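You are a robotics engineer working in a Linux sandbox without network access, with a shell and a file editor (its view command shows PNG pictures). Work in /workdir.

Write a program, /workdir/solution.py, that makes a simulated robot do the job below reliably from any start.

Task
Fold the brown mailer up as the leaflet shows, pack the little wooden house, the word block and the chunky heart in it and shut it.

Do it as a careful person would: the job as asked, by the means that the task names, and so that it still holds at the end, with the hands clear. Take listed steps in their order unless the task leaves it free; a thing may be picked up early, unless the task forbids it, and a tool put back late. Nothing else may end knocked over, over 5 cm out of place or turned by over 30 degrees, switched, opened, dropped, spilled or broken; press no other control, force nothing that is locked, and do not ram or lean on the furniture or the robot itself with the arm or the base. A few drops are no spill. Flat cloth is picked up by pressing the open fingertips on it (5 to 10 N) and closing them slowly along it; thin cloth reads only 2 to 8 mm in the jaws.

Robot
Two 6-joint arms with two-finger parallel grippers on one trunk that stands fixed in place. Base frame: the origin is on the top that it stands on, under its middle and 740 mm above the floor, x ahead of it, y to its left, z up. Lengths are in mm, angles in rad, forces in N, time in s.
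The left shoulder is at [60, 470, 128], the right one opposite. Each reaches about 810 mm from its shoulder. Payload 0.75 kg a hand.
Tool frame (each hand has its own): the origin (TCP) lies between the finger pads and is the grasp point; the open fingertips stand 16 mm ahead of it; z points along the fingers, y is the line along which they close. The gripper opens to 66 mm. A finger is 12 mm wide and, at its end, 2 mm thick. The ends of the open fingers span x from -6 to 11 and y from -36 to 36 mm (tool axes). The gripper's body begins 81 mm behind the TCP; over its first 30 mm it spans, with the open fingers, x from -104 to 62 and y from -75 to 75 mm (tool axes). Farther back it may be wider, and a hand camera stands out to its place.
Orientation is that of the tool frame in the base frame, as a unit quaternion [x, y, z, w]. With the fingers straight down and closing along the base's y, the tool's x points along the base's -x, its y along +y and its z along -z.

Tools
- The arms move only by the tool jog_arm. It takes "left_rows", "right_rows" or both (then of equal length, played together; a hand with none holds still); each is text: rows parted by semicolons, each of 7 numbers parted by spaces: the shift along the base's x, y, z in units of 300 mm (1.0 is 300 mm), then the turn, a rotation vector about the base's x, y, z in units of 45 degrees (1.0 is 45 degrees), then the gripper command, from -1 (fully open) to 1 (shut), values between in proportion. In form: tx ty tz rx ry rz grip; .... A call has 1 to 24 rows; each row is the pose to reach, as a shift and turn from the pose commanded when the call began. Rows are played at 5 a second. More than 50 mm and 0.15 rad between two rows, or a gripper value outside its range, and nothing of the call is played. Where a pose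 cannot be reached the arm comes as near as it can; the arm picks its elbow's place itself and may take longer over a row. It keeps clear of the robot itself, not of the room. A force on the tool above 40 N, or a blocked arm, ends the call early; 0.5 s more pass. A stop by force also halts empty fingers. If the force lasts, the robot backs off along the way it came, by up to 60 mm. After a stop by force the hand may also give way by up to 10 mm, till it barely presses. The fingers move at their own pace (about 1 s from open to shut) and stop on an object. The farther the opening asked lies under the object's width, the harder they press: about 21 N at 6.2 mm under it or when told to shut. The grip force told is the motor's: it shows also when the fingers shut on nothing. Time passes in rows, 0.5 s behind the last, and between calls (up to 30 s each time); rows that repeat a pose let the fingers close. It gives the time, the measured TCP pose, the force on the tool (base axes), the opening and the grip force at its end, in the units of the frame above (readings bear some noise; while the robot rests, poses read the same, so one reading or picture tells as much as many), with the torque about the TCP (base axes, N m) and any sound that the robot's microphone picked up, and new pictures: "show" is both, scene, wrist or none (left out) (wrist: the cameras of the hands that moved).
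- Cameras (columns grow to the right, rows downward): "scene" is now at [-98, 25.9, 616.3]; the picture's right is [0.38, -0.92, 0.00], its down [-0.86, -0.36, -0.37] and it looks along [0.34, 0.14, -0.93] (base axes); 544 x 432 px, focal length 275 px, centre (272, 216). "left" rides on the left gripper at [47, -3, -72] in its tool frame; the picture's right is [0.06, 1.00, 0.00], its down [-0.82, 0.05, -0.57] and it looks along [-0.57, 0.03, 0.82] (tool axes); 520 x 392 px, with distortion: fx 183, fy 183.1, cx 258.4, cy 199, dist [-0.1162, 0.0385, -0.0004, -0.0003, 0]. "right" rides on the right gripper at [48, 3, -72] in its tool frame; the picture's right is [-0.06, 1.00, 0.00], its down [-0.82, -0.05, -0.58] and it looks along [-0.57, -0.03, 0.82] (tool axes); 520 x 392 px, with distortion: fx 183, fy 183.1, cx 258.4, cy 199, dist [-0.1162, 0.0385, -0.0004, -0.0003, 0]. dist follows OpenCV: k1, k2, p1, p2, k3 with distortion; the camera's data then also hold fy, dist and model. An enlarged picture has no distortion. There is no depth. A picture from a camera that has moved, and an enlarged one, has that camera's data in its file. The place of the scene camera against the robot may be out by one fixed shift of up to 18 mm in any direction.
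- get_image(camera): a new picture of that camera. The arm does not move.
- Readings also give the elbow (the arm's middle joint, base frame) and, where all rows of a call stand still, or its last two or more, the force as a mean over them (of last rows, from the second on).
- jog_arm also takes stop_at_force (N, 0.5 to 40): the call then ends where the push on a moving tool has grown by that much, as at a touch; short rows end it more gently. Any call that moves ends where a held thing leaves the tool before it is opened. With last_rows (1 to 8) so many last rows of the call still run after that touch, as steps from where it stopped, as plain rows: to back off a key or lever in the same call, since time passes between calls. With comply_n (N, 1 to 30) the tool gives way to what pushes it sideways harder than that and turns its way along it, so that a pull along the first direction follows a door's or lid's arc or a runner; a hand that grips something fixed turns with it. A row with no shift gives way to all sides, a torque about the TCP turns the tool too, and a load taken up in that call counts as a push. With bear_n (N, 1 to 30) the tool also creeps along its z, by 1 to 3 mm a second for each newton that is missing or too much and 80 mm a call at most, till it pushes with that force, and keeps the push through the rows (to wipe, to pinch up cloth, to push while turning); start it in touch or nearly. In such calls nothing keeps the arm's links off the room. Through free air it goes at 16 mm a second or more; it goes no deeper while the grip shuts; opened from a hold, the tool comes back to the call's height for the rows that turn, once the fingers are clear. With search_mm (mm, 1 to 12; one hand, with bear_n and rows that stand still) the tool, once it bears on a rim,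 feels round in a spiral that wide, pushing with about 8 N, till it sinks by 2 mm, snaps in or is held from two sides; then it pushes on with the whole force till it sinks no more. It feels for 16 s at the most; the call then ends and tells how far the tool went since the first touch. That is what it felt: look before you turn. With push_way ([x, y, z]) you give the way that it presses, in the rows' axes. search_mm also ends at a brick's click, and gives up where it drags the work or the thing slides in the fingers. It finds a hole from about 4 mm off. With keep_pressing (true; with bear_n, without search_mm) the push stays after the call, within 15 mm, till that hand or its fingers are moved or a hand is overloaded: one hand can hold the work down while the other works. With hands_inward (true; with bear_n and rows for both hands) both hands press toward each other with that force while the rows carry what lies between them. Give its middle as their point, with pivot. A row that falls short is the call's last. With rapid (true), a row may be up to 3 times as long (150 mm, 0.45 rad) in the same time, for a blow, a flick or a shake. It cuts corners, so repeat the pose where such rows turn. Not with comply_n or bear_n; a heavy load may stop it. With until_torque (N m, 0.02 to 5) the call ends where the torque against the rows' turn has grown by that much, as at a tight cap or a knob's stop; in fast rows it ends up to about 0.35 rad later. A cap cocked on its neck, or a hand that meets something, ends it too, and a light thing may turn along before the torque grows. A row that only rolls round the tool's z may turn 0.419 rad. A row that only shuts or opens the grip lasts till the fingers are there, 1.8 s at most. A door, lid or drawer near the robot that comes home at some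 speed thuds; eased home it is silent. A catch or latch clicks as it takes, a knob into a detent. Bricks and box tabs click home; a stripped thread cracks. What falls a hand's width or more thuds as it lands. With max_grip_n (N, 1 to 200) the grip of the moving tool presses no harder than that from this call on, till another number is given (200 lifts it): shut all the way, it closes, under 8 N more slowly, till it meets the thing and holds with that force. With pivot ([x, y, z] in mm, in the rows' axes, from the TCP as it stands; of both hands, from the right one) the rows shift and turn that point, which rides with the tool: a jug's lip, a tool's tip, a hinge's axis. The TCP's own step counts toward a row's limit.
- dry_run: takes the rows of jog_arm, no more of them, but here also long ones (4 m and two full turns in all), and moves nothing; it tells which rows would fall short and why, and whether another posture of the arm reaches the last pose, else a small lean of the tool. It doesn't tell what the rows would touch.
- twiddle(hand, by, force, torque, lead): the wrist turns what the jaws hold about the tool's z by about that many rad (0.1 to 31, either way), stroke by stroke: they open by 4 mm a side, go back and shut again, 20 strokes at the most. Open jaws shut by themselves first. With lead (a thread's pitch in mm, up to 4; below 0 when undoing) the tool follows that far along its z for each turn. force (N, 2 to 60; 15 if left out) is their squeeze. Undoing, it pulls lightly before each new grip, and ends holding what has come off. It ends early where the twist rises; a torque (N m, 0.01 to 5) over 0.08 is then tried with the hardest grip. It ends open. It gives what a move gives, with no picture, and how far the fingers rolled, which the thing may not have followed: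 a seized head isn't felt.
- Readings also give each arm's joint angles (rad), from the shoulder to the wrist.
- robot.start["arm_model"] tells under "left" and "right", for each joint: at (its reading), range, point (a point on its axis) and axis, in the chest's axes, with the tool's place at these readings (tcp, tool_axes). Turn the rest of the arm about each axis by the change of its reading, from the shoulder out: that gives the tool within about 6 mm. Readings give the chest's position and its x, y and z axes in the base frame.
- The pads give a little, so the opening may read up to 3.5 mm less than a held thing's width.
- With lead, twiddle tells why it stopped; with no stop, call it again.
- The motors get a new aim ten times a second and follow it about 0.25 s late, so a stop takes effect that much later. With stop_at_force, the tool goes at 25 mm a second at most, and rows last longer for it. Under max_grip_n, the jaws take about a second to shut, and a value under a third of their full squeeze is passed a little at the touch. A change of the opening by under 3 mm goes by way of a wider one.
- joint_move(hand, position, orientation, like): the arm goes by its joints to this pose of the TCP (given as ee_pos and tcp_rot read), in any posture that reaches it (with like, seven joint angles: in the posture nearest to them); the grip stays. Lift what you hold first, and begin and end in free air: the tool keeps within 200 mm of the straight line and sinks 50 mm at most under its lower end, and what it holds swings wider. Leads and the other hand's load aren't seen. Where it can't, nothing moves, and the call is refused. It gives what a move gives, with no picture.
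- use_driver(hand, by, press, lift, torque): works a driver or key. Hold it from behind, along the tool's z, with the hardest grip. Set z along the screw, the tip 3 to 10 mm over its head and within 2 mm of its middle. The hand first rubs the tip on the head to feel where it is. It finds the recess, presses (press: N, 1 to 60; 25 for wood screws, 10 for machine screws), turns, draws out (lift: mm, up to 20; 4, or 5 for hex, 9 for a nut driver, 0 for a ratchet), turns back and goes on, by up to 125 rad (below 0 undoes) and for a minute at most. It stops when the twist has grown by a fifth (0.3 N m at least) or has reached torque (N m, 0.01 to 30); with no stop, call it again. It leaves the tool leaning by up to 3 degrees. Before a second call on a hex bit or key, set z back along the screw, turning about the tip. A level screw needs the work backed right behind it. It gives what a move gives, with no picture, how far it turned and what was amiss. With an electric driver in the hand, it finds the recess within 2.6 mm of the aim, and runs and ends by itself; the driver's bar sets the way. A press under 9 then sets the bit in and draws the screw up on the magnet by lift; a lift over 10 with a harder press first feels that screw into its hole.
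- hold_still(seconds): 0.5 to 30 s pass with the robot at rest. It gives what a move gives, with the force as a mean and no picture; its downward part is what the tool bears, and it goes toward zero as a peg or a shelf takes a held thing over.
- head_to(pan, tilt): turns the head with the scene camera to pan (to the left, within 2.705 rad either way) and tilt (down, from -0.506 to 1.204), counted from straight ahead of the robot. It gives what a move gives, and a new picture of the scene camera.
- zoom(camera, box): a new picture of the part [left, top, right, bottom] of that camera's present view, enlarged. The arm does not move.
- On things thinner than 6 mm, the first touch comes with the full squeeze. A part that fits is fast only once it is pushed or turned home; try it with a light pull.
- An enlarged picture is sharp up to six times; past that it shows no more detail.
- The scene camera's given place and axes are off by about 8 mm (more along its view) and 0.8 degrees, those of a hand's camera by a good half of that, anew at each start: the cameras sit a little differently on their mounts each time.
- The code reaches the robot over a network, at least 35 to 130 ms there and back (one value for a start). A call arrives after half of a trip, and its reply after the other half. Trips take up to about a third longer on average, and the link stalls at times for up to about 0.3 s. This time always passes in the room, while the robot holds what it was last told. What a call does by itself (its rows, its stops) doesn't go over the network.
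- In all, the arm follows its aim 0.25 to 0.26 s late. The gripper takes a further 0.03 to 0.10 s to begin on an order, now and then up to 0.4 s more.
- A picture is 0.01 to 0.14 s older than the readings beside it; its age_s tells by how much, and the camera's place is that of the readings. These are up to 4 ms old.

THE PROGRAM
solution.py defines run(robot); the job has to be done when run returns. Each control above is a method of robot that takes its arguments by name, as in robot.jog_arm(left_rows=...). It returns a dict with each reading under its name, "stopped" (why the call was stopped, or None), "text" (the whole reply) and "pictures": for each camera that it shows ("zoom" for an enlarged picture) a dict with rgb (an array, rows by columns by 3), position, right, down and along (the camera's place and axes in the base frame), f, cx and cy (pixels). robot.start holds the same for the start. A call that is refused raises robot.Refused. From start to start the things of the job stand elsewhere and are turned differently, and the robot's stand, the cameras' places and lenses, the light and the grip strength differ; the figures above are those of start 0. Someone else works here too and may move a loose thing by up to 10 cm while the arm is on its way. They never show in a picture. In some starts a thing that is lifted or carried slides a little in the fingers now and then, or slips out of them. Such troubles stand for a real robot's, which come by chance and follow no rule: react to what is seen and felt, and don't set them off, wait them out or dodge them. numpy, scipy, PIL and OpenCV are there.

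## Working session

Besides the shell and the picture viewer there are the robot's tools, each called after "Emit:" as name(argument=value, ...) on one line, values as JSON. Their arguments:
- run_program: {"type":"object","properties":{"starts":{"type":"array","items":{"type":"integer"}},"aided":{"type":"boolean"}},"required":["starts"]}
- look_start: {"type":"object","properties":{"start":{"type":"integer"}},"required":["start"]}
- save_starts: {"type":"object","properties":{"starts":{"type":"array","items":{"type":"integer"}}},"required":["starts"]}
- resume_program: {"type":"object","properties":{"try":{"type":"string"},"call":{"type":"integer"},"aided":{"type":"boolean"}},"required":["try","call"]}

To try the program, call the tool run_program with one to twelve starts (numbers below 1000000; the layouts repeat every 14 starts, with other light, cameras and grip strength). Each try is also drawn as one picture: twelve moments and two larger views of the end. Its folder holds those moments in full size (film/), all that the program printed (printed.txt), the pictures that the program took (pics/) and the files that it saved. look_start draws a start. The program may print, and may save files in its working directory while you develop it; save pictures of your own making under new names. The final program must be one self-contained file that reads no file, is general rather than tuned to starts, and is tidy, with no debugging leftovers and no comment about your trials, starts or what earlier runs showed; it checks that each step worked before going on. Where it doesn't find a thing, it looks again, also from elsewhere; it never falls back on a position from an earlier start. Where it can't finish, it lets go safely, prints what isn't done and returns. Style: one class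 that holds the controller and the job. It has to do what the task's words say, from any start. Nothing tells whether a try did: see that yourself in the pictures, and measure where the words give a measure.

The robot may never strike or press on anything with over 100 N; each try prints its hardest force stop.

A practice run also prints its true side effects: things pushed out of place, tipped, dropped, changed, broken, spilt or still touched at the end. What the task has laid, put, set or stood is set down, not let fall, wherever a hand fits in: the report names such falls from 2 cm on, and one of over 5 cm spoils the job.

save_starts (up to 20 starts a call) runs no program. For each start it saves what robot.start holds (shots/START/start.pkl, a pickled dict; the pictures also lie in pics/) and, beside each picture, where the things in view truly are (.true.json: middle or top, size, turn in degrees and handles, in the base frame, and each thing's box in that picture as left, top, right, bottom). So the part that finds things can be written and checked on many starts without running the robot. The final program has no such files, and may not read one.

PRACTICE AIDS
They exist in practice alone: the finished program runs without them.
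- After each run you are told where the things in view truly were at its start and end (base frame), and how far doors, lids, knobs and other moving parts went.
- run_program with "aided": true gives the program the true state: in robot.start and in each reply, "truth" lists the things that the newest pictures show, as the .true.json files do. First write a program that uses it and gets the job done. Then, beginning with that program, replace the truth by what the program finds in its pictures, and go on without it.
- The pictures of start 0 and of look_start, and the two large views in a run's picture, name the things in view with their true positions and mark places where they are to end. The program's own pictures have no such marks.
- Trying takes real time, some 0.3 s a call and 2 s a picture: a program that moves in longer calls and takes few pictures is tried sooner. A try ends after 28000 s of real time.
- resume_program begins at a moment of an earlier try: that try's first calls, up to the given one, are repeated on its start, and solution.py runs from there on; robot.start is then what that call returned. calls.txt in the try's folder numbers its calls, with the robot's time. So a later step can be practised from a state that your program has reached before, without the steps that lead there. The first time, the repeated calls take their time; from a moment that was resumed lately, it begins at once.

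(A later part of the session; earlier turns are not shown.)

```bash
cd /workdir && cat src/p0.py src/p1.py
```

```text
"""Folds the brown mailer, packs the three things in it and shuts it.

Lengths are in mm. Poses are 4 x 4 matrices. A hand's pose has the tool's axes and lies midway
between the ends of the fingers. The mailer's frame lies under the middle of its floor, with
y towards the lid. Its panels are described on the flat blank, and their angles are in degrees.
"""
import collections
import contextlib
import copy
import itertools
import math
import re

import cv2
import numpy as np
from scipy.ndimage import gaussian_filter, map_coordinates, maximum_filter
from scipy.optimize import least_squares
from scipy.spatial.distance import cdist

HANDS = {'left': 1, 'right': -1}
JOINTS = [0, 1, 3, 4, 5, 6]
JOINT_PLAY = np.array([2.8, 8.5, 7.5, 3, 4.5, 2.8]) / 1e3
JOINT_PLAY_BY_LOAD = np.array([0, 10, 0, 0, 0, 0]) / 1e6
JOINT_SAG_BY_LOAD = np.array([0, 25, 12, 85, 70, 0]) / 1e6
JOINT_STIFFNESS = np.array([80, 400, 350, 30, 55, 15]) * 1e3
HAND_BOXES = np.array([((-26, 26), (-32, 32), (-97, -66)), ((-20, 20), (-75, 75), (-127, -97)), ((35, 62), (-14, 14), (-101, -76)),
                       ((-104, -60), (-22, 22), (-151, -101)), ((-32, 32), (-32, 32), (-240, -127))], float)
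HAND_RIM = np.array([point for box in HAND_BOXES for axis in range(3) for point in itertools.product(
    *(np.linspace(low, high, 2 + int(high - low) // 20) if i == axis else (low, high) for i, (low, high) in enumerate(box)))])
MAST_LEAN = np.array([-0.15, 0.0])
MAST_RADIUS = 35
FINGER_END = 16
JAW = 66
CARD = 3
EASY = 1.1
UP = np.array([0.0, 0.0, 1.0])
SIDES = (1, -1)
FRONT, BACK = -1, 1
FRONT_WALL, BACK_WALL = ('wall', FRONT), ('wall', BACK)


def vec(*values):
    return np.array(values, float)


def unit(v):
    v = np.asarray(v, float)
    return v / np.linalg.norm(v, axis=-1, keepdims=True)


def rigid(point=(0, 0, 0), rotvec=(0, 0, 0)):
    pose = np.eye(4)
    pose[:3, :3] = cv2.Rodrigues(np.asarray(rotvec, float))[0]
    pose[:3, 3] = point
    return pose


def turn(axis, angle, point=(0, 0, 0)):
    pose = rigid(rotvec=np.asarray(axis) * angle)
    pose[:3, 3] = point - pose[:3, :3] @ point
    return pose


def apply(pose, points):
    return np.asarray(points, float) @ pose[:3, :3].T + pose[:3, 3]


def between(start, end):
    """The shift and the rotation vector that lead from one pose to another."""
    rotation = end[:3, :3] @ start[:3, :3].T
    angle = math.acos(np.clip((np.trace(rotation) - 1) / 2, -1, 1))
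    skew = (rotation - rotation.T)[[2, 0, 1], [1, 2, 0]] / 2
    rotvec = skew / np.sinc(angle / np.pi) if angle < 3 else cv2.Rodrigues(rotation)[0].ravel()
    return np.r_[end[:3, 3] - start[:3, 3], rotvec]


def distance(start, end):
    """How far apart two poses of a hand are, with the turn counted at its body."""
    return np.linalg.norm(between(start, end) * np.repeat([1, 100], 3))


def steps_between(start, end, count):
    """Evenly spaced poses that lead on from one pose to another."""
    change = between(start, end)
    return [shifted(start, change[:3] * i / count, change[3:] * i / count) for i in range(1, count + 1)]


def shifted(pose, shift, rotvec=(0, 0, 0)):
    result = rigid(rotvec=rotvec) @ pose
    result[:3, 3] = pose[:3, 3] + shift
    return result


def heading(pose):
    return math.atan2(pose[1, 0], pose[0, 0])


def tool(point, along, closing):
    """The pose of a hand whose fingers point along one direction and close along another."""
    z = unit(along)
    y = unit(closing - z * (z @ closing))
    return np.vstack([np.column_stack([np.cross(y, z), y, z, point]), [0, 0, 0, 1]])


def project(camera, points):
    local = (points - camera['position']) @ np.array([camera[k] for k in ('right', 'down', 'along')]).T
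    x, y = np.moveaxis(local[..., :2] / np.maximum(local[..., 2:], 1), -1, 0)
    k1, k2, p1, p2, k3 = camera.get('dist', np.zeros(5))
    r2 = np.minimum(x * x + y * y, 9)
    k = 1 + r2 * (k1 + r2 * (k2 + r2 * k3))
    return np.stack([camera['cx'] + camera['f'] * (x * k + 2 * p1 * x * y + p2 * (r2 + 2 * x * x)),
                     camera['cy'] + camera.get('fy', camera['f']) * (y * k + p1 * (r2 + 2 * y * y) + 2 * p2 * x * y)], -1)


def carried(camera, motion):
    """The camera after a rigid motion."""
    axes = {k: motion[:3, :3] @ camera[k] for k in ('right', 'down', 'along')}
    return {**camera, **axes, 'position': apply(motion, camera['position'])}


def peak(profiles, steps, span):
    """Where each profile has its highest peak, near ones preferred, and how high that is."""
    best = np.clip((profiles * np.exp(-0.5 * (steps / span) ** 2)).argmax(1), 1, len(steps) - 2)
    before, height, after = (profiles[np.arange(len(best)), best + k] for k in (-1, 0, 1))
    fraction = np.clip(0.5 * (before - after) / (before - 2 * height + after - 1e-9), -1, 1)
    return steps[best] + (steps[1] - steps[0]) * fraction, height


def convex(points):
    """The convex figure round some points: the outward normals of its sides and how far out these lie."""
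    hull = cv2.convexHull(np.float32(points))[:, 0].astype(float)
    normals = unit(np.roll(hull, -1, 0) - hull)[:, ::-1] * (1, -1)
    return normals, (normals * hull).sum(1)


def outside(figure, points):
    """How far points lie outside a convex figure, seen from above."""
    return (points[..., :2] @ figure[0].T - figure[1]).max(-1)


def mirrored(half):
    return half + [(-x, y) for x, y in half[::-1]]


def blank_panels():
    """Each panel's parent, a point on its crease, the way out from the crease and its outline."""
    def band(x0, y0, x1, y1):
        return [(x0, -y0), (x1, -y1), (x1, y1), (x0, y0)]

    wall = [(87.4, 52.5), (87.4, 109.7)]
    notch = [(10.8, 109.7), (9.4, 104.2), (5.4, 100.2), (1, 98.8)]
    ear = [(87.4, 55.7), (131.5, 55.7), (135.4, 59.6), (135.4, 91.8), (111, 106), (87.4, 107.5)]
    wing = [(79.5, 112.5), (87, 113.5), (103, 122), (114, 135), (126.7, 156), (126.7, 187.5), (79.5, 204)]
    panels = {
        'floor': (None, (0, 0), (0, 0), band(-90.7, 52.5, 90.7, 52.5)),
        ('wall', FRONT): ('floor', (0, -52.5), (0, -1), [(x, -y) for x, y in mirrored(wall + notch)]),
        ('wall', BACK): ('floor', (0, 52.5), (0, 1), mirrored(wall)),
        'lid': (('wall', BACK), (0, 109.7), (0, 1), mirrored([(79.5, 109.7), (79.5, 210.8)])),
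        'tuck': ('lid', (0, 210.8), (0, 1),
                 mirrored([(74.3, 210.8), (74.3, 238), (71, 250), (62.5, 258.3), (51, 261.4)]))}
    for s in SIDES:
        for name, parent, x, outline in (
                (('outer', s), 'floor', 90.7, band(90.7, 54.2, 147.8, 54.2)),
                (('top', s), ('outer', s), 147.8, band(147.8, 49.8, 154.4, 49.8)),
                (('inner', s), ('top', s), 154.4, band(154.4, 49.4, 208.8, 47)),
                (('ear', s, FRONT), ('wall', FRONT), 87.4, [(x, -y) for x, y in ear]),
                (('ear', s, BACK), ('wall', BACK), 87.4, ear),
                (('wing', s), 'lid', 79.5, wing)):
            panels[name] = (parent, (s * x, 0), (s, 0), [(s * x, y) for x, y in outline])
    result = {}
    for name, (parent, crease, out, outline) in panels.items():
        outline = np.array(outline, float)
        if cv2.contourArea(outline.astype(np.float32), True) < 0:
            outline = outline[::-1]
        result[name] = {'parent': parent, 'crease': vec(*crease, CARD / 2), 'out': vec(*out, 0), 'outline': outline,
                        'axis': np.cross(vec(*out, 0), UP), 'figure': convex(outline)}
    return result


PANELS = blank_panels()


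def flap(side, outer, roll):
    """The angles of a side flap's three creases."""
    return {('outer', side): outer, ('top', side): roll / 2, ('inner', side): roll / 2}


def contains(outline, points):
    """Which of the points lie in a polygon."""
    a, b = outline, np.roll(outline, -1, 0)
    x, y = points[:, :1], points[:, 1:2]
    crosses = (a[:, 1] > y) != (b[:, 1] > y)
    return (crosses & (x < a[:, 0] + (y - a[:, 1]) * (b[:, 0] - a[:, 0]) / (b[:, 1] - a[:, 1] + 1e-9))).sum(1) % 2 == 1


def blank_edges(step=4):
    """Points along the cut edges of the flat blank: panel, point, outward normal, is it a crease."""
    slots = [np.array([(81.5, 16.5), (81.5, 38.6), (86.2, 38.6), (86.2, 16.5)])[::sx * sy] * (sx, sy)
             for sx in SIDES for sy in SIDES]
    rings = [(name, panel['outline']) for name, panel in PANELS.items()] + [('floor', slot) for slot in slots]
    names, points, normals = [], [], []
    for name, ring in rings:
        for a, b in zip(ring, np.roll(ring, -1, 0)):
            length = np.linalg.norm(b - a)
            count = int(length / step) if length > 6 else 0
            for t in (np.arange(count) + 0.5) / max(count, 1):
                names.append(list(PANELS).index(name))
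                points.append([*(a + (b - a) * t), CARD])
                normals.append([(b - a)[1] / length, (a - b)[0] / length, 0])
    names, points, normals = np.array(names), np.array(points), np.array(normals)
    beyond = (points + 0.3 * normals)[:, :2]
    joined = np.any([contains(p['outline'], beyond) & (names != i) for i, p in enumerate(PANELS.values())], 0)
    return names, points, normals, joined, (normals * np.array([p['out'] for p in PANELS.values()])[names]).sum(1) < -0.99


def blank_points(step=14):
    """Points all over the flat blank and along its edges: panel and point."""
    grid = np.array(list(itertools.product(np.arange(-210, 210, step), np.arange(-110, 262, step))), float)
    parts = [np.vstack([grid[contains(panel['outline'], grid)], panel['outline'], EDGE_POINT[EDGE_PANEL == i][::2, :2]])
             for i, panel in enumerate(PANELS.values())]
    return np.repeat(range(len(parts)), [len(part) for part in parts]), np.insert(np.vstack(parts), 2, CARD / 2, 1)


EDGE_PANEL, EDGE_POINT, EDGE_NORMAL, EDGE_JOINED, EDGE_CREASE = blank_edges()
CARD_PANEL, CARD_POINT = blank_points()

# Points on the lid's outer face, and which of them lie in its two lines of print.
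LID_POINT = np.array(list(itertools.product(range(-70, 71, 2), range(118, 204, 2), [0])), float)
LID_PRINT = np.any([(np.abs(LID_POINT[:, :2] - (0, y)) < size).all(1) for y, size in ((146, (55, 7)), (179, (35, 6)))], 0)

# The things to pack, seen from above and gripped along x: the outline, dark marks, the mix of red, green
# and blue in which each stands out, and its place in the mailer.
THING_HEIGHT = 16
LIKENESS = 0.62
THINGS = {
    'little wooden house': {
        'outline': np.array(mirrored([(19, -28), (19, 9.5), (0.5, 28)])),
        'marks': [mirrored([(5, -26.5), (5, -9)]), mirrored([(6, 1), (6, 13)])], 'colour': vec(0.2, -0.4, 0.8), 'sides': 0.15, 'slot': vec(-47, 11)},
    'word block': {
        'outline': np.array(mirrored([(17, -30), (17, 18), (8.5, 30)])),
        'marks': [], 'colour': vec(-0.7, 0, 0.7), 'sides': 0.8, 'slot': vec(48, 11)},
    'chunky heart': {
        'outline': np.array(mirrored([(0.5, -22.5), (21.5, 1), (25, 10), (21.3, 19), (12.3, 22.5), (4.6, 20), (0.5, 14)]))[:, ::-1],
        'marks': [], 'colour': vec(1, -1.7, 0.7), 'sides': 0.8, 'slot': vec(2, -3)}}
TRAY_FLOOR = 5
TRAY_TOP = 22


class Failed(Exception):
    """A step of the job could not be done."""


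class MailerJob:
    """The controller of the two arms, what they know of the mailer, and the job."""

    def __init__(self, robot):
        self.robot = robot
        self.reply = robot.start
        self.model = {h: self.read_model(robot.start['arm_model'][h]) for h in HANDS}
        self.offset = {h: np.zeros(6) for h in HANDS}
        self.mount = {h: np.zeros(6) for h in (*HANDS, 'scene')}
        self.bias = {h: np.zeros(6) for h in HANDS}
        self.slack = {h: np.zeros(6) for h in HANDS}
        self.aim = {h: self.joints(h) for h in HANDS}
        self.wanted = dict(self.aim)
        self.opening = {h: JAW for h in HANDS}
        self.view = robot.start['pictures']['scene']
        self.place = np.eye(4)
        self.angles = {name: 0.0 for name in PANELS}
        self.tray = self.tray_middle = self.void = self.leaflet = self.locking = None
        self.seated, self.latched = set(), set()
        self.busy = []
        self.trail = {h: [] for h in HANDS}
        self.pinch = {}
        self.creased = False
        self.hardest = 0
        self.mishaps = []
        self.highest = collections.Counter()
        self.tries = collections.Counter()

    # Kinematics

    def read_model(self, model):
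        chest = vec(*self.reply['chest position'])
        end = tool(chest + model['tcp'], model['tool_axes'][2], vec(*model['tool_axes'][1]))
        return {'at': np.array(model['at'])[JOINTS], 'range': np.array(model['range'])[JOINTS],
                'point': np.array(model['point'])[JOINTS] + chest, 'axis': unit(np.array(model['axis'])[JOINTS]),
                'end': end @ rigid((0, 0, FINGER_END))}

    def forward(self, hand, q):
        """The hand's pose, the Jacobian and the joints' places."""
        model, pose, axes, points = self.model[hand], np.eye(4), [], []
        for axis, point, angle in zip(model['axis'], model['point'], q - model['at']):
            axes.append(pose[:3, :3] @ axis)
            points.append(apply(pose, point))
            pose = pose @ turn(axis, angle, point)
        pose, axes, points = pose @ model['end'], np.array(axes), np.array(points)
        return pose, np.vstack([np.cross(axes, pose[:3, 3] - points).T, axes.T]), points

    def inverse(self, hand, pose, q):
        weight = vec(1, 1, 1, 200, 200, 200)
        for _ in range(60):
            now, jacobian, _ = self.forward(hand, q)
            error, jacobian = between(now, pose) * weight, jacobian * weight[:, None]
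            if np.linalg.norm(error) < 0.05:
                break
            step = np.linalg.solve(jacobian.T @ jacobian + 25 * np.eye(6), jacobian.T @ error)
            q = q + step * min(1, 0.3 / np.abs(step).max())
        return q

    def posture(self, hand, poses):
        """How awkward a path is at best (over 1: not to be tried), and the joint angles that it begins with."""
        wrist = apply(poses[0], (0, 0, -216)) - self.model[hand]['point'][1]
        q = self.inverse(hand, poses[0], vec(-math.atan2(wrist[1], wrist[0]), 0, 1.6, 0, 1, 0))
        flipped = self.inverse(hand, poses[0], q * vec(1, 1, 1, 1, -1, 1) + vec(0, 0, 0, np.pi, 0, np.pi))
        starts = (np.array([q, flipped]) + np.pi) % (2 * np.pi) - np.pi
        return min(((self.strain(hand, poses, q), q) for q in starts), key=lambda choice: choice[0])

    def strain(self, hand, poses, q):
        """Grows near the joints' ends, with a straight wrist or elbow, near the mast or the upper arm, and with the elbow far out."""
        limits, bend, worst = self.model[hand]['range'], np.sign(q[4]), 0
        for pose in poses:
            q = self.inverse(hand, pose, q)
            now, _, points = self.forward(hand, q)
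            body = apply(pose, HAND_RIM)
            mast = np.linalg.norm(body[:, :2] - np.outer(body[:, 2], MAST_LEAN), axis=1)
            own = cdist(body, np.linspace(points[1], points[2], 6)).min()
            margins = (np.minimum(q - limits[:, 0], limits[:, 1] - q).min() / 0.1, bend * q[4] / 0.15, q[2] / 0.35,
                       (mast.min() - MAST_RADIUS) / 20, (own - 60) / 30)
            worst = max(worst, 1 / max(min(margins), 1e-3), np.abs(between(now, pose)[:3]).max(),
                        (abs(points[2, 1]) - 490) / 30)
        return worst + (abs(q[3]) + abs(q[5])) / 50

    # Readings

    def read_pose(self, hand):
        x, y, z, w = self.reply[hand + '_tcp_rot']
        size = math.hypot(x, y, z)
        rotvec = vec(x, y, z) / max(size, 1e-9) * 2 * math.atan2(size, w)
        return rigid(self.reply[hand + '_ee_pos'], rotvec) @ rigid((0, 0, FINGER_END))

    def joints(self, hand):
        return self.inverse(hand, self.read_pose(hand), np.array(self.reply[hand + '_joint angles'])[JOINTS])

    def pose(self, hand):
        """Where the hand truly is."""
        return self.forward(hand, self.joints(hand) + self.offset[hand])[0]

    def goal(self, hand):
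        """Where the hand was last sent."""
        return self.forward(hand, self.wanted[hand] + self.offset[hand])[0]

    def force(self, hand):
        return vec(*self.reply[hand + '_ft_force'])

    def width(self, hand):
        return self.reply[hand + '_width']

    # Motion

    def move(self, hand, path, step=20, free=True, push=None, openings=None):
        """Leads a hand through a pose or a list of them, and its fingers through the openings.

        The joints' play is taken up in advance. A push is a force that the hand is to exert.
        """
        path = path if isinstance(path, list) else [path]
        poses, widths = [self.goal(hand)], [self.opening[hand]]
        for target, width in zip(path, widths * len(path) if openings is None else openings):
            change = between(poses[-1], target)
            count = max(1, math.ceil(max(np.linalg.norm(change[:3]) / step, np.linalg.norm(change[3:]) / 0.1)))
            poses += steps_between(poses[-1], target, count)
            widths += list(np.linspace(widths[-1], width, count + 1)[1:])
            trail = self.trail[hand]
            passed = next((i for i, (pose, _) in enumerate(trail) if distance(pose, target) < 5), len(trail))
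            trail[passed:] = [(target, width)]
        self.follow({hand: np.column_stack([self.lead(hand, poses[1:], free, push), widths[1:]])})
        if free:
            self.bias[hand] += 0.6 * (self.wanted[hand] - self.joints(hand))

    def command(self, hand, aim=None, opening=None):
        """A joint command and an opening, by default the present ones."""
        return np.r_[self.aim[hand] if aim is None else aim, self.opening[hand] if opening is None else opening]

    def rows_needed(self, hand, start, end):
        change = (end - start)[:6]
        largest = np.abs(change).max()
        rates = np.array([self.forward(hand, q[:6])[1] @ change for q in np.linspace(start, end, 2 + int(largest / 0.3))])
        speed, spin = np.linalg.norm(rates.reshape(-1, 2, 3), axis=2).max(0)
        return 1 + int(max(speed / 42, spin / 0.135, largest / 0.14))

    def follow(self, commands, restarts=6):
        """Plays lists of commands together, in rows that are short enough.

        Card that gives way between the fingers ends a call early. The hands then go on from where they are.
        """
        rows = [{hand: self.command(hand) for hand in commands}]
        for ends in zip(*commands.values()):
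            starts, ends = rows[-1], dict(zip(commands, ends))
            count = max(self.rows_needed(hand, starts[hand], ends[hand]) for hand in commands)
            rows += [{hand: starts[hand] + (ends[hand] - starts[hand]) * (i + 1) / count for hand in commands} for i in range(count)]
        for first in range(1, len(rows), 24):
            self.play({hand: [row[hand] for row in rows[first:first + 24]] for hand in commands})
            early = re.search(r'row (\d+).*left the tool', self.reply['stopped'] or '')
            if early and restarts:
                held = {hand: self.command(hand) for hand in self.busy}
                rest = [{**held, **row} for row in rows[first + int(early[1]) - 1:]]
                self.aim = {hand: self.joints(hand) for hand in HANDS}
                return self.follow({hand: [row[hand] for row in rest] for hand in rest[0]}, restarts - 1)
            self.check_stop(commands)

    def lead(self, hand, poses, free, push):
        """The joint commands that bring the hand to these poses."""
        aims, before = [], self.joints(hand) if free else self.wanted[hand]
        for pose in poses:
            q = self.inverse(hand, pose, self.wanted[hand] + self.offset[hand]) - self.offset[hand]
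            aims.append(self.allow_for(hand, q, q - before, push(pose) if callable(push) else push))
            before = q
        return aims

    def allow_for(self, hand, q, change, push=None):
        """The command under which the joints come to rest at q, for all their sag and play."""
        pose, jacobian, points = self.forward(hand, q)
        weights = ((points[1] + points[2]) / 2, (points[2] + points[4]) / 2, apply(pose, (0, 0, -130)))
        load = np.array([sum(np.cross(UP, weight - points[i]) @ jacobian[3:, i] for weight in weights[i // 2:])
                         for i in range(6)])
        self.slack[hand] = np.clip(self.slack[hand] + change / 0.005, -1, 1)
        self.wanted[hand] = q
        aim = q + self.bias[hand] - JOINT_SAG_BY_LOAD * load + (JOINT_PLAY + JOINT_PLAY_BY_LOAD * abs(load)) * self.slack[hand]
        return aim if push is None else aim + jacobian[:3].T @ push / JOINT_STIFFNESS

    def play(self, aims, **options):
        """Plays one call. Each row holds a joint command and an opening."""
        rows, scale = {}, np.repeat([300, np.pi / 4], 3)
        for hand, path in aims.items():
            start, *ends = (self.forward(hand, q[:6])[0] @ rigid((0, 0, -FINGER_END)) for q in [self.aim[hand], *path])
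            rows[hand + '_rows'] = ';'.join(' '.join(f'{v:.5f}' for v in (*between(start, end) / scale, 1 - 2 * q[6] / JAW))
                                            for end, q in zip(ends, path))
            self.aim[hand], self.opening[hand] = path[-1][:6], path[-1][6]
        self.reply = self.robot.jog_arm(**rows, **options)
        self.listen()

    def listen(self):
        """The tabs of a side wall click as they go home."""
        if self.locking and 'click' in self.reply['text']:
            self.latched.add(self.locking)

    def check_stop(self, hands):
        """After a stop the robot's command is the measured pose again, and the step is over."""
        if self.reply['stopped'] or any(words in self.reply['text'] for words in ('out of reach', 'stopped in')):
            for hand in HANDS if self.reply['stopped'] else hands:
                self.aim[hand] = self.wanted[hand] = self.joints(hand)
                self.slack[hand] = np.zeros(6)
            raise Failed(self.reply['stopped'] or 'a pose was out of reach')

    def settle(self, hand, within=1.5):
        """Corrects a free hand until it is where it was sent."""
        for _ in range(3):
            if np.linalg.norm(between(self.pose(hand), self.goal(hand))[:3]) > within:
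                self.move(hand, self.goal(hand))

    def swing_to(self, hand, q):
        """Takes a hand through free air by its joints. The wrist passes its straight pose at the parking place only."""
        q, before = q - self.offset[hand], self.wanted[hand]
        self.bias[hand] = np.zeros(6)
        if q[4] * before[4] < 0:
            relay = self.relay(hand, q if q[4] < 0 else before)
            first, second = (np.r_[relay[:4], math.copysign(relay[4], end[4]), relay[5]] for end in (before, q))
            self.follow({hand: [self.command(hand, first)]})
            self.wanted[hand] = first
            self.send(hand, second)
            before = second
        self.follow({hand: [self.command(hand, self.allow_for(hand, q, q - before))]})

    def relay(self, hand, q):
        """The joint angles at the parking place from which a hand can swing to q."""
        parking = self.parking(hand)
        return parking if q[4] > 0 else np.r_[parking[:3], q[3], -0.35, q[5]]

    def send(self, hand, aim):
        """Gives a joint command outright, where rows only tell the change."""
        target = self.forward(hand, aim)[0] @ rigid((0, 0, -FINGER_END))
        rotvec = between(np.eye(4), target)[3:]
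        angle = np.linalg.norm(rotvec)
        try:
            self.reply = self.robot.joint_move(
                hand=hand, position=target[:3, 3].tolist(), like=np.insert(aim, 2, 0).tolist(),
                orientation=[*(rotvec / angle * math.sin(angle / 2)).tolist(), math.cos(angle / 2)])
        except self.robot.Refused as refusal:
            self.wanted[hand] = self.joints(hand)
            raise Failed(f'the {hand} arm could not swing round') from refusal
        self.aim[hand] = aim
        self.check_stop([hand])

    def grip(self, hand, opening):
        """Moves the fingers alone. Whatever ends that call early does no harm."""
        with contextlib.suppress(Failed):
            self.follow({hand: [self.command(hand, opening=opening)] * 2})

    def limit_grip(self, hand, opening, force):
        """Moves the fingers alone. From now on they press no harder than this."""
        self.play({hand: [self.command(hand, opening=opening)] * 3}, max_grip_n=force)
        with contextlib.suppress(Failed):
            self.check_stop([hand])

    def parking(self, hand):
        side = HANDS[hand]
        return self.posture(hand, [tool(vec(270, side * 370, 200), vec(0, 0, -1), vec(0.45 * side, 1, 0))])[1]

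    def park(self, hand):
        self.swing_to(hand, self.parking(hand))
        self.send(hand, self.aim[hand])
        self.busy = [other for other in self.busy if other != hand]
```

```bash
cd /workdir && cat src/p3.py
```

```text
    # Moves that the folds are made of

    def side_of(self, hand):
        """The side of the mailer that faces this hand's arm."""
        return HANDS[hand] if self.place[1, 0] > 0 else -HANDS[hand]

    def hands_from_tray(self):
        """The hand on the tray's side, and the other one."""
        return sorted(HANDS, key=lambda hand: -HANDS[hand] * self.tray_middle[1])

    @staticmethod
    def other(hand):
        return next(h for h in HANDS if h != hand)

    def gaps(self, hand, poses, angles=None, beside=None, opening=None):
        """For each pose, the least gap between the hand's body and all that it might strike.

        The other hand is where it was sent, or on the path given as beside. With an opening, the fingers count too.
        """
        boxes = list(HAND_BOXES)
        for near, far, wide, thick in ((0, 25, 8, 6), (25, 50, 15, 14), (50, 97, 24, 28)) if opening is not None else ():
            boxes += [((-wide, wide), sorted((way * opening / 2, way * (opening / 2 + thick))), (-far, -near)) for way in SIDES]
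        middles, halves = np.mean(boxes, 2), np.diff(boxes)[..., 0] / 2
        corners = (middles[:, None] + halves[:, None] * list(itertools.product(SIDES, repeat=3))).reshape(-1, 3)
        body = np.concatenate([apply(pose, corners) for pose in poses])
        gaps = [body[:, 2], self.leaflet_gap(body), np.maximum(outside(self.tray, body), body[:, 2] - TRAY_TOP)]
        for name, frame in self.frames(angles).items():
            local = apply(np.linalg.inv(frame), body)
            gaps.append(np.hypot(np.maximum(outside(PANELS[name]['figure'], local), 0), local[:, 2] - CARD / 2) - CARD / 2)
        gaps = np.min(gaps, 0).reshape(len(poses), -1).min(1)
        others = [apply(pose, HAND_RIM) for pose in beside or [self.goal(self.other(hand))]]
        points = np.vstack([self.folded(CARD_PANEL, CARD_POINT, angles), *others])
        for i, pose in enumerate(poses):
            local = apply(np.linalg.inv(pose), points)
            beyond = np.abs(local[np.abs(local - (-20, 0, -110)).max(1) < 160, None] - middles) - halves
            signed = np.linalg.norm(np.maximum(beyond, 0), axis=2) + np.minimum(beyond.max(2), 0)
            gaps[i] = min(gaps[i], signed.min(initial=50) - CARD / 2)
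        return gaps

    def clearance(self, hand, path, angles=None, beside=None):
        """The least gap along a path. A list of angles tells the mailer's shape at each pose."""
        if isinstance(angles, list):
            return min(self.clearance(hand, [pose], shape, beside) for pose, shape in zip(path, angles))
        poses = [pose for ends in zip(path, path[1:]) for pose in steps_between(*ends, 1 + int(distance(*ends) / 12))]
        return self.gaps(hand, path[:1] + poses, angles, beside).min()

    def easiest(self, hand, *paths, angles=None, beside=None, either_finger=True, until=None):
        """The first of the paths that is easy and clear enough, with either finger in the lead.

        A hand that takes the mailer along has to clear it only until then, for so many poses.
        """
        options = [[pose @ turn(UP, half) for pose in path] for path in paths for half in (0, np.pi)[:1 + either_finger]]
        costs = []
        for option in options:
            gap = self.clearance(hand, option[:until], angles, beside)
            cost = max(1 - gap / 25, 1 - gap / 8 if gap < 0 else 0)
            costs.append(max(cost, self.posture(hand, option)[0]) if cost < min(costs, default=2) else cost)
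            if len(costs) % 2 == 0 and min(costs) < 0.6:
                break
        best = int(np.argmin(costs))
        self.demand(costs[best], f'the {hand} hand cannot reach its work')
        return options[best]

    def demand(self, cost, trouble):
        """Notes how hard a move is, and refuses one that is too hard."""
        self.hardest = max(self.hardest, cost)
        if cost > 1.8:
            raise Failed(trouble)

    def route(self, hand, near):
        """Between joint angles at the work and the parking place: those at which to turn from straight to swinging."""
        side, start = self.side_of(hand), self.forward(hand, near)[0]
        shifts = [UP * max(10, 130 - start[2, 3]), UP * 20 - start[:3, 2] * 110, *(self.way(side * x, y, z) for x, y, z in (
            (40, -40, 100), (110, 0, 90), (130, -50, 60), (130, 60, 70), (190, 0, 60), (60, -70, 130), (0, 0, 190)))]
        choices = []
        for shift in shifts:
            straight = [shifted(start, shift * t) for t in np.linspace(0, 1, 9)]
            q = near
            for pose in straight:
                q = self.inverse(hand, pose, q)
            poses = straight + [self.forward(hand, joints)[0] for joints in np.linspace(q, self.relay(hand, q), 24)]
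            leeway = [max(0, 30 - 0.5 * np.linalg.norm(pose[:3, 3] - start[:3, 3])) for pose in poses]
            gap = (self.gaps(hand, poses, opening=self.opening[hand]) + leeway).min()
            choices.append((max(self.strain(hand, straight, near) ** 2, 1 - gap / 40), q))
            if choices[-1][0] < 0.5:
                break
        return min(choices, key=lambda choice: choice[0])[1]

    def arrive(self, hand, path, opening):
        """Brings a hand from free air to the start of a path."""
        self.opening[hand] = opening
        self.busy.append(hand)
        try:
            self.swing_to(hand, self.route(hand, self.posture(hand, path)[1]))
            self.move(hand, path[0])
            self.settle(hand)
        finally:
            self.trail[hand] = []
        self.trail[hand].append((path[0], opening))

    def leave(self, hand):
        """Takes a hand from its work and parks it."""
        q = self.route(hand, self.wanted[hand] + self.offset[hand])
        self.trail[hand] = []
        self.move(hand, self.forward(hand, q)[0], free=False)
        self.park(hand)

    def retrace(self, hand):
        """Takes a hand back the way that it came, and parks it."""
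        trail, self.trail[hand] = self.trail[hand], []
        if trail:
            reached = np.argmin([distance(pose, self.goal(hand)) for pose, _ in trail])
            poses, openings = zip(*trail[max(reached - 1, 0)::-1])
            self.move(hand, list(poses), step=12, free=False, openings=openings)
        self.leave(hand)

    def press(self, hand, force, gap, sideways=0):
        """Lowers a hand across a small gap and has it bear on what is beneath."""
        self.move(hand, shifted(self.goal(hand), -UP * (gap + 2)), step=3, free=False, push=-UP * 2)
        self.bear({hand: sideways - UP * force})

    def bear(self, pushes):
        """Makes hands that are in touch push with these forces."""
        aims = {}
        for hand, push in pushes.items():
            q = self.joints(hand)
            self.slack[hand] = np.clip(self.forward(hand, q)[1][:3].T @ push / JOINT_STIFFNESS / 0.004, -1, 1)
            aims[hand] = np.linspace(self.command(hand), self.command(hand, self.allow_for(hand, q, 0, push)), 4)[1:]
        self.follow(aims)

    def dwell(self, seconds=8):
        """Gives a crease the time to take its set."""
        self.reply = self.robot.hold_still(seconds=seconds)
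        self.listen()

    def lean(self, side, yaw, pitch):
        """A way for the fingers to point: from one side of the mailer, or round from its back by yaw, and down."""
        yaw, pitch = np.radians([yaw, pitch])
        return self.way(-side * math.cos(yaw) * math.cos(pitch), -math.sin(yaw) * math.cos(pitch), -math.sin(pitch))

    def leaning(self, point, side, yaw, pitch, roll):
        """The pose of a hand that leans so. Its fingers close along a level line, turned by roll."""
        way = self.lean(side, yaw, pitch)
        return tool(point, way, np.cross(UP, way)) @ turn(UP, side * math.radians(roll))

    def hold_down(self, hand, x, y, yaws=(5,), pitches=(58, 66, 75), force=13, **clear_of):
        """Presses the card on the table with the shut fingertips."""
        ways = [self.lean(self.side_of(hand), yaw, pitch) for yaw in yaws for pitch in pitches]
        paths = [[tool(self.at(x, y, z), way, closing) for z in (CARD + 8, 0)] for way in ways for closing in (UP, np.cross(UP, way))]
        self.arrive(hand, self.easiest(hand, *paths, **clear_of), 0)
        self.press(hand, force, 8)

    @staticmethod
    def lower_finger(points, pointing, openings):
        """The poses that lead the lower finger's end through these points."""
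        upward = unit(UP - pointing * pointing[2])
        return [tool(point + upward * opening / 2, pointing, upward)
                for point, opening in zip(points, np.broadcast_to(openings, len(points)))]

    def overbend(self, hand, name, angle):
        """Pushes on until the finger has truly got to where it was sent, and keeps the wall there."""
        inward, target = self.frames({name: angle})[name][:3, 2], self.goal(hand)
        for _ in range(6):
            short = between(self.pose(hand), target)[:3] @ inward
            if short < 1 or np.linalg.norm(self.force(hand)) > 28:
                break
            self.move(hand, shifted(self.goal(hand), inward * min(short, 7)), step=2, free=False)
        self.dwell()

    def overbend_angle(self, name, usual):
        """How far a wall is to be pushed: farther, if the usual angle has left it short of upright."""
        return usual + (3 if 70 < self.highest[name] < 85 else 0)

    def front_ways(self, hand):
        """Ways for the fingers to point at the front wall from outside."""
        return [self.lean(self.side_of(hand), yaw, pitch) for yaw in (-90, -65, -45) for pitch in (50, 58, 66)]

    def overhang(self, place, *alongs):
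        """How far the flat front wall stands out over the table's edge, at the least, at these points along it."""
        return -outside(self.void, apply(place, [(x, -109.7, 0) for x in alongs])).max()

    def edge_places(self):
        """The place nearby, if there is one, at which the front wall stands out over the table's edge and has room to rise."""
        normals, offsets = self.void
        outward = -vec(*normals[np.argmax(normals @ self.place[:2, 3] - offsets)], 0)
        shift = 32 - self.overhang(self.place, -33, 33)
        place = shifted(self.place, outward * shift)
        if shift < 220 and outward @ self.way(0, -1, 0) > 0.7 and min(self.mast_gap(place, a) for a in (20, 90, 147)) > 15:
            yield place

    def crease_front(self, hand, squeeze=13, force=22, parts=1):
        """Straddles the flat front wall. One fingertip presses the floor, the other bears on the cut edge and lifts it by friction."""
        paths = []
        for along in self.side_of(hand) * vec(35, -35):
            grasp = tool(self.at(along, JAW / 2 - 113.2, 2), -UP, self.way(0, 1, 0)) 
            poses = [turn(self.way(-1, 0, 0), math.radians(a), self.at(along, -54, 2)) @ grasp for a in np.linspace(-2, 26, 7)]
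            paths.append([shifted(poses[0], UP * 8), *poses])
        path = self.easiest(hand, *paths)
        self.arrive(hand, path, JAW)
        self.settle(hand, 1)
        self.press(hand, force, 8)
        try:
            self.limit_grip(hand, 0, squeeze)
            self.dwell(1)
            self.note('shut', hand)
            for part in np.array_split(range(2, 8), parts):
                shift = self.goal(hand)[:3, 3] - path[part[0] - 1][:3, 3]
                self.move(hand, [shifted(path[i], shift) for i in part], free=False, push=-UP * (force + 6))
                self.note('lift', hand)
                self.bear({hand: -UP * force})
            self.dwell(3)
            self.creased = self.width(hand) > 50
            self.dwell(3)
            self.note('held', hand)
            self.move(hand, shifted(self.goal(hand), UP * 10), free=False)
        finally:
            self.limit_grip(hand, JAW, 200)
        self.move(hand, shifted(self.goal(hand), UP * 20), free=False)
        self.leave(hand)

    def note(self, *_):
        pass

    def bend_front(self, hand):
        """Gets a finger under the front wall, which is creased or overhangs, pushes it right over and lets it come back."""
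        side, helper, angle = self.side_of(hand), self.other(hand), self.overbend_angle(FRONT_WALL, 147)
        now = self.angles[FRONT_WALL]
        entry = [(now, 67, 7), (now, 50, 5)]
        if now < 60 and self.overhang(self.place, side * 17, side * 33) > 23:
            entry = [(-5, 67, 7), (-5, 50, 5)]
        elif now < 60:
            self.demand(0 if self.creased or now > 12 else 2, 'no finger gets under the front wall')
            entry = [(0, 67, -1), (0, 52, -1)]
        self.creased = False
        places = [*entry, *((a, 46, 0) for a in np.linspace(now if now > 60 else 40, angle, 8)),
                  *((a, 44, 0) for a in (130, 110, 90, 78)), (78, 50, 20)]
        points = [self.on_panel(FRONT_WALL, a, reach, side * 25, off) for a, reach, off in places]
        openings = [50] * 3 + [36] + [20] * 11
        path = self.easiest(hand, *(self.lower_finger(points, way, openings) for way in self.front_ways(hand)))
        self.hold_down(helper, 0, 26, yaws=(5, 20), beside=path)
        self.arrive(hand, path, openings[0])
        self.move(hand, path[1:10], step=7, free=False, openings=openings[1:10])
        self.overbend(hand, FRONT_WALL, angle)
        self.move(hand, path[10:], step=12, free=False)
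        self.leave(hand)
        self.leave(helper)
        self.angles[FRONT_WALL] = 88

    def pinch_poses(self, side, x, lean, angle=93):
        """The hand above the front wall, with the wall between its fingers, and with the wall set to an angle."""
        lean, now = math.radians(lean), self.angles[FRONT_WALL]
        pointing = vec(-side * math.sin(lean), math.cos(lean), 0)
        return [self.frames({FRONT_WALL: a})[FRONT_WALL] @ tool(vec(x, -52.5 - reach, CARD / 2), pointing, UP)
                for a, reach in ((now, 70), (now, 28), (angle, 28))]

    def take_hold(self, hand, path):
        self.arrive(hand, path, 40)
        self.move(hand, path[1], step=12)
        self.pinch[hand] = (36, 45)
        self.grip(hand, 0)

    def carrying(self, pose, places):
        """The poses of a hand that holds the mailer as it goes through these places."""
        return [place @ np.linalg.inv(self.place) @ pose for place in places]

    def let_go(self, hand):
        """Opens a pinch as wide, and draws the hand back as far, as was noted when it closed."""
        opening, length = self.pinch.pop(hand)
        self.grip(hand, opening)
        self.trail[hand] = [(self.goal(hand) @ rigid((0, 0, -length)), opening)]
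        self.retrace(hand)

    def mast_gap(self, place, front=20):
        """How far from the mast the panels are that stand, with the front wall at least this high."""
        rim = self.folded(EDGE_PANEL, EDGE_POINT, {FRONT_WALL: max(self.angles[FRONT_WALL], front)}, place)
        return np.linalg.norm(rim[rim[:, 2] > 8, :2], axis=1).min() - MAST_RADIUS

    def good_place(self, wish, passing=False):
< truncated lines 280-296 >
...ace(least_squares(costs, wish).x)

    def usual_place(self):
        return vec(215, -20 * np.sign(self.tray_middle[1]), -90)

    def drag_blank(self, hand, place):
        """Presses both open fingertips on the flat mailer and draws it to a place, without a turn."""
        ways = [(self.way(x * lean, y * lean, -1), self.way(y, x, 0)) for lean in (0, 0.4, -0.4) for x, y in ((1, 0), (0, 1))]
        grasps = [[tool(self.at(0, 20, z), way, closing) for z in (CARD + 8, CARD)] for way, closing in ways]
        path = self.easiest(hand, *(grasp + self.carrying(grasp[1], [place]) for grasp in grasps))
        self.arrive(hand, path, JAW)
        self.press(hand, 10, 8)
        self.move(hand, self.carrying(self.goal(hand), [place]), step=4, free=False, push=-UP * 10)
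        self.place = place
        self.move(hand, shifted(self.goal(hand), UP * 20), free=False)
        self.leave(hand)

    def move_mailer(self, hand, place):
        """Draws the mailer by a wall to a place. In a wide turn the lid swings away from the tray."""
        side, now, way = self.side_of(hand), heading(self.place), np.sign(self.tray_middle[1])
        change = way * ((way * (heading(place) - now) + 1.2) % (2 * np.pi) - 1.2)
        courses = [[place]]
        if abs(change) > 1.2:
            places = [self.good_place(np.r_[self.usual_place()[:2], math.degrees(now + change * t)], True) for t in np.arange(12) / 12]
            courses = [places + [place], places[:8]][:1 + (abs(change) > 2.4)]
        grasps = [self.pinch_poses(side, x, lean) for x, lean in ((0, 0), (0, 20), (side * 45, 10))]
        if self.locked(side):
            grasps.append([tool(self.at(side * 84, -8, z), self.lean(side, -90, 65), self.way(1, 0, 0)) for z in (75, 35, 35)])
        path = self.easiest(hand, *(grasp + self.carrying(grasp[2], course) for course in courses for grasp in grasps), until=3)
        self.take_hold(hand, path)
        try:
            self.move(hand, [shifted(pose, UP * 2) for pose in path[2:]] + path[-1:], step=10)
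        finally:
            place = self.goal(hand) @ np.linalg.inv(path[2]) @ self.place
            self.place = rigid((*place[:2, 3], 0), UP * heading(place))
        self.let_go(hand)

    def tilted(self, side, angle, fulcrum):
        """The mailer's place with one side raised."""
        return self.place @ turn(vec(0, -side, 0), math.radians(angle), vec(-side * fulcrum, 0, 0))

    def raise_back(self, hand):
        """Gets a finger under the back wall and swings it up. While it lies flat, the other hand tilts the mailer for that."""
        side, helper, now = self.side_of(hand), self.other(hand), self.angles[BACK_WALL]
        pointing, flat = self.lean(side, 0, 28), now < 25
        entry = [(0, 165, -14), (0, 74, -10)] if flat else [(now, 165, 10), (now, 74, 6)]
        path = []
        for angle, along, off in entry + [(a, 74, 0) for a in np.linspace(15 if flat else now, 110, 8)]:
            inward = self.frames({BACK_WALL: angle})[BACK_WALL][:3, 2]
            inward = unit(inward - pointing * (pointing @ inward))
            path.append(tool(self.on_panel(BACK_WALL, angle, 48, side * along, off) + inward * JAW / 2, pointing, inward))
        path = self.easiest(hand, path)
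        if flat:
            grasps = [self.pinch_poses(-side, side * 20, lean) for lean in (25, 10)]
            grasp = self.easiest(helper, *(g + self.carrying(g[2], [self.tilted(side, 13, 130)]) for g in grasps))
            self.take_hold(helper, grasp)
            self.move(helper, grasp[2:], step=6)
        self.arrive(hand, path, JAW)
        self.move(hand, path[1], step=10)
        if flat:
            self.move(helper, grasp[2], step=6)
            self.let_go(helper)
        self.hold_down(helper, 0, 4, yaws=(-90, -100, -70), pitches=(70, 74), force=17, angles={BACK_WALL: 94}, beside=path)
        self.move(hand, path[2:], step=8, free=False)
        self.dwell()
        self.move(hand, path[:4:-1] + [shifted(path[5], self.way(side * 100, 0, 30))], step=10, free=False)
        self.leave(hand)
        self.angles[BACK_WALL] = 54
        self.leave(helper)

    def bend_back(self, hand):
        """Pushes the back wall right over, while the other hand holds a side flap, clear of the lid."""
        side, helper, now = self.side_of(hand), self.other(hand), self.angles[BACK_WALL]
        angle = self.overbend_angle(BACK_WALL, 142)
        paths = []
        for yaw in (50, 42, 30):
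            arc = [tool(self.on_panel(BACK_WALL, a, 45, -side * 52), self.lean(side, yaw, np.interp(a, (70, 130), (27, 55))), UP)
                   for a in np.linspace(max(now, 55), angle, 9)]
            paths.append([shifted(arc[0], self.way(*shift)) for shift in ((side * 170, 90, 5), (0, 90, 5))] + arc)
        path = self.easiest(hand, *paths, angles={BACK_WALL: 135})
        self.hold_down(helper, -side * 134, -22, yaws=(0, -15), pitches=(46, 52, 58), force=20, angles={BACK_WALL: 120})
        self.arrive(hand, path, 0)
        self.move(hand, path[1])
        self.move(hand, path[2:], step=7, free=False)
        self.overbend(hand, BACK_WALL, angle)
        self.move(hand, path[:2:-1], step=12, free=False)
        self.move(hand, path[1::-1], free=False)
        self.leave(hand)
        self.leave(helper)
        self.angles[BACK_WALL] = 88

    def ear_point(self, name, angle, reach, height, off):
        """A point by an ear's outer face, with its wall all but upright."""
        wall = PANELS[name]['parent']
        point = PANELS[name]['crease'] + vec(name[1] * reach, wall[1] * (52.5 + height), -CARD / 2 - off)
        return apply(self.frames({wall: 88, name: angle})[name], point)

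    def hold_back(self, hand, angle, force=4):
        """Pinches the lid from the side, across its wing, and sets the back wall upright with it."""
        name, side = ('wall', BACK), self.side_of(hand)
        frame = self.frames()['lid']
        upright = self.frames({name: angle})['lid'] @ np.linalg.inv(frame)
        grasps = []
        for reach, x, pitch in ((20, 68, 15), (30, 72, 28)):
            pointing = frame[:3, :3] @ vec(-side * math.cos(math.radians(pitch)), -math.sin(math.radians(pitch)), 0)
            pose = tool(self.on_panel('lid', self.angles['lid'], reach, side * x, -CARD / 2), pointing, frame[:3, 2])
            grasps.append([shifted(pose, -pointing * 70), pose, upright @ pose])
        grasp = self.easiest(hand, *grasps, angles={('wing', side): 90})
        self.arrive(hand, grasp, 50)
        self.move(hand, grasp[1])
        self.pinch[hand] = (60, 75)
        self.move(hand, shifted(grasp[1], frame[:3, 2] * 2), step=3, openings=[0])
        self.grip(hand, 0)
        self.move(hand, grasp[2], step=4, free=False, push=-UP * force)
        self.angles[name] = angle

    def fold_back_ear(self, hand, angle=143):
        """Sweeps an ear inward with the shut fingertips, low down, so that its wall stays as it is."""
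        side, helper = self.side_of(hand), self.other(hand)
        name = ('ear', side, BACK)
        now = self.angles[name]
        self.hold_back(helper, 89)
        arc = [(now, 22), *((a, 3) for a in np.linspace(now, angle, 10))]
        courses = (((28, -22, -37), (51, 38, 38), (16, -42, -7)), ((3, -54, -75), (36, 47, 55), (79, 147, 97)),
                   ((17, -11, -55), (50, 40, 52), (-2, -20, -46)))
        paths = [[self.leaning(self.ear_point(name, a, 40, 18, off), side, *(np.interp(a, (10, 70, 140), part) for part in course))
                  for a, off in arc] for course in courses]
        path = self.easiest(hand, *paths, angles={name: 90, ('wing', side): 25})
        path = [shifted(path[0], self.way(side * 50, 0, 0))] + path
        self.arrive(hand, path, 0)
        self.move(hand, path[1])
        self.move(hand, path[2:], step=6, free=False)
        self.dwell()
        self.move(hand, path[:6:-1] + [shifted(path[7], self.way(side * 35, -10, 10))], step=10, free=False)
        self.leave(hand)
        self.let_go(helper)
        self.angles[name] = 85

    def hold_front(self, hand, x, angle, beside=None):
        """Pinches the front wall, sets it upright and presses it on the table."""
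        grasp = self.easiest(hand, *(self.pinch_poses(self.side_of(hand), x, lean, angle) for lean in (30, 20, 40, 10)), beside=beside)
        self.take_hold(hand, grasp)
        self.move(hand, grasp[2], free=False)
        self.press(hand, 8, 0)
        self.angles[FRONT_WALL] = angle

    def fold_front_ear(self, hand, angle=143):
        """Sweeps an ear inward with the shut fingertips while the other hand holds its wall."""
        side, helper = self.side_of(hand), self.other(hand)
        name = ('ear', side, FRONT)
        now = self.angles[name]
        self.hold_front(helper, -side * 30, 88)
        arc = [(now, 20), *((a, 5) for a in np.linspace(now, angle, 10))]
        points = [self.ear_point(name, a, 38, 30, off) for a, off in arc]
        ways = [self.lean(side, yaw, pitch) for yaw, pitch in ((0, 85), (-40, 82), (0, 75))]
        path = self.easiest(hand, *([tool(p, way, self.way(*closing)) for p in points] for way in ways for closing in ((1, 0, 0), (0, 1, 0))),
                            angles={name: 90})
        self.arrive(hand, path, 0)
        self.move(hand, path[1:], step=6, free=False)
        self.dwell()
        self.move(hand, path[:5:-1] + [shifted(path[6], self.way(side * 30, 0, 10))], step=10, free=False)
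        self.leave(hand)
        self.let_go(helper)
        self.angles[name] = 85

    def flap_point(self, side, outer, roll, reach, along, off=0):
        """A point on the face of the inner wall that began underneath, with the side flap rolled up so far."""
        name = ('inner', side)
        frame = self.frames({('outer', side): outer, ('top', side): roll / 2, name: roll / 2})[name]
        return apply(frame, PANELS[name]['crease'] + vec(side * reach, along, -CARD / 2 - off))

    def raise_side(self, hand):
        """One hand tilts the mailer, the other gets a finger under a side flap and curls it up."""
        side, helper = self.side_of(hand), self.other(hand)
        stages = ((22, 12), (35, 22), (50, 35), (65, 47), (80, 62), (90, 76), (90, 90))
        paths = []
        for yaw in (0, 20, 35, 50, -20):
            under = self.at(side * 190, 10, 16)
            points = [under + self.way(side * 40, 0, 0), under, *(self.flap_point(side, *stage, 34, -10) for stage in stages)]
            ways = [self.lean(side, *angles) for angles in np.linspace((yaw, 38), (-12, 55), 9)]
            paths.append([self.lower_finger([point], way, 45)[0] for point, way in zip(points, ways)])
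        path = self.easiest(hand, *paths)
        tilted = self.tilted(side, 7.5, 92 if self.angles['outer', -side] > 45 else 130)
        grasps = [self.pinch_poses(-side, -side * x, lean, 91) for x, lean in ((30, 30), (30, 20), (30, 10), (15, 8), (40, -8))]
        grasp = self.easiest(helper, *(g + self.carrying(g[2], [tilted]) for g in grasps))
        self.take_hold(helper, grasp)
        self.move(helper, grasp[2:], step=6)
        self.arrive(hand, path, 45)
        self.move(hand, path[1], step=10)
        self.move(helper, grasp[2], step=6)
        self.press(helper, 10, 0)
        self.move(hand, path[2:], step=8, free=False)
        self.dwell()
        self.move(hand, path[:3:-1] + [shifted(path[4], self.way(side * 25, 0, 0))], step=10, free=False)
        self.angles.update(flap(side, 54, 50))
        self.leave(hand)
        self.let_go(helper)

    def lock_side(self, hand):
        """One finger rolls the inner wall over and down, the other holds the outer wall up, and they pinch the two."""
        side, helper = self.side_of(hand), self.other(hand)
        outer, roll = self.angles['outer', side], self.angles['top', side] + self.angles['inner', side]
        pairs = []
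        for angle, bend, off in ((outer, roll, 15), (outer, roll, 0), ((outer + 90) / 2, (roll + 70) / 2, 0)):
            upper = self.flap_point(side, angle, bend, 38, 0, off)
            pairs.append((upper + self.way(side * 39, 0, -36), upper))
        for bend, reach in ((70, 38), (90, 38), (110, 40), (125, 43), (140, 46), (156, 47), (180, 43)):
            upper = self.flap_point(side, 90, bend, reach, 0)
            pairs.append((self.at(side * 93, 0, min(42, upper[2])), upper))
        if self.locked(side):
            pairs[:9] = [(self.at(side * 100, 0, z), self.at(side * 62, 0, z)) for z in np.linspace(80, 24, 9)]
        openings = [np.linalg.norm(upper - lower) for lower, upper in pairs]
        poses = [tool((lower + upper) / 2, np.cross(upper - lower, self.way(0, side, 0)), upper - lower) for lower, upper in pairs]
        paths = [[shifted(pose, self.way(0, along, 0), pose[:3, 1] * lean * np.sign(pose[:3, 0] @ self.way(0, 1, 0)))
                  for pose, lean in zip(poses, np.radians(np.interp(range(10), (3, 7), leans)))]
                 for along, leans in ((-10, (38, 10)), (-10, (50, 10)), (-10, (25, 10)), (4, (50, 35)), (4, (0, 35)))]
        path = self.easiest(hand, *paths, angles={**flap(side, 90, 180), BACK_WALL: 90})
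        if self.angles[BACK_WALL] < min(86, self.angles[FRONT_WALL]):
            self.hold_back(helper, 91)
        else:
            self.hold_front(helper, -side * 45, 90, beside=path)
        self.arrive(hand, path, openings[0])
        self.locking = side
        self.seated.discard(side)
        self.move(hand, path[1:4], step=4, free=False, openings=openings[1:4])
        self.work(hand, path[4:9], openings[4:9])
        for rise in (0, 3, 5):
            self.work(hand, [shifted(path[9], UP * rise)], [17])
            self.squeeze(hand, 5)
            if self.width(hand) < 10.5:
                break
        self.bear({hand: -UP * 9})
        self.squeeze(hand, 9.5)
        self.squeeze(hand, 14)
        self.angles.update(flap(side, 90, 180))
        self.retrace(hand)
        self.let_go(helper)

    def squeeze(self, hand, opening, start=None):
        """Moves the fingers slowly."""
        with contextlib.suppress(Failed):
            self.follow({hand: [self.command(hand, opening=width) for width in np.linspace(start or self.opening[hand], opening, 20)]})

    def seat_side(self, hand, force=20):
        """Presses the top of a side wall with the back of a finger, to drive its tabs home."""
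        side = self.side_of(hand)
        paths = [[tool(self.at(side * 77, -8, 68), self.lean(side, yaw, pitch), UP)] for yaw, pitch in ((-30, 48), (0, 48), (20, 48), (-45, 48))]
        self.seated.add(side)
        self.arrive(hand, self.easiest(hand, *paths), 0)
        self.locking = side
        self.press(hand, 8, 9)
        self.dwell(1)
        self.bear({hand: -UP * force})
        self.dwell(4)
        self.release_side(hand)

    def work(self, hand, path, openings):
        """Moves the hand and its fingers slowly, with a pause at each pose."""
        for pose, opening in zip(path, openings):
            self.move(hand, pose, step=4, free=False, openings=[opening])
```

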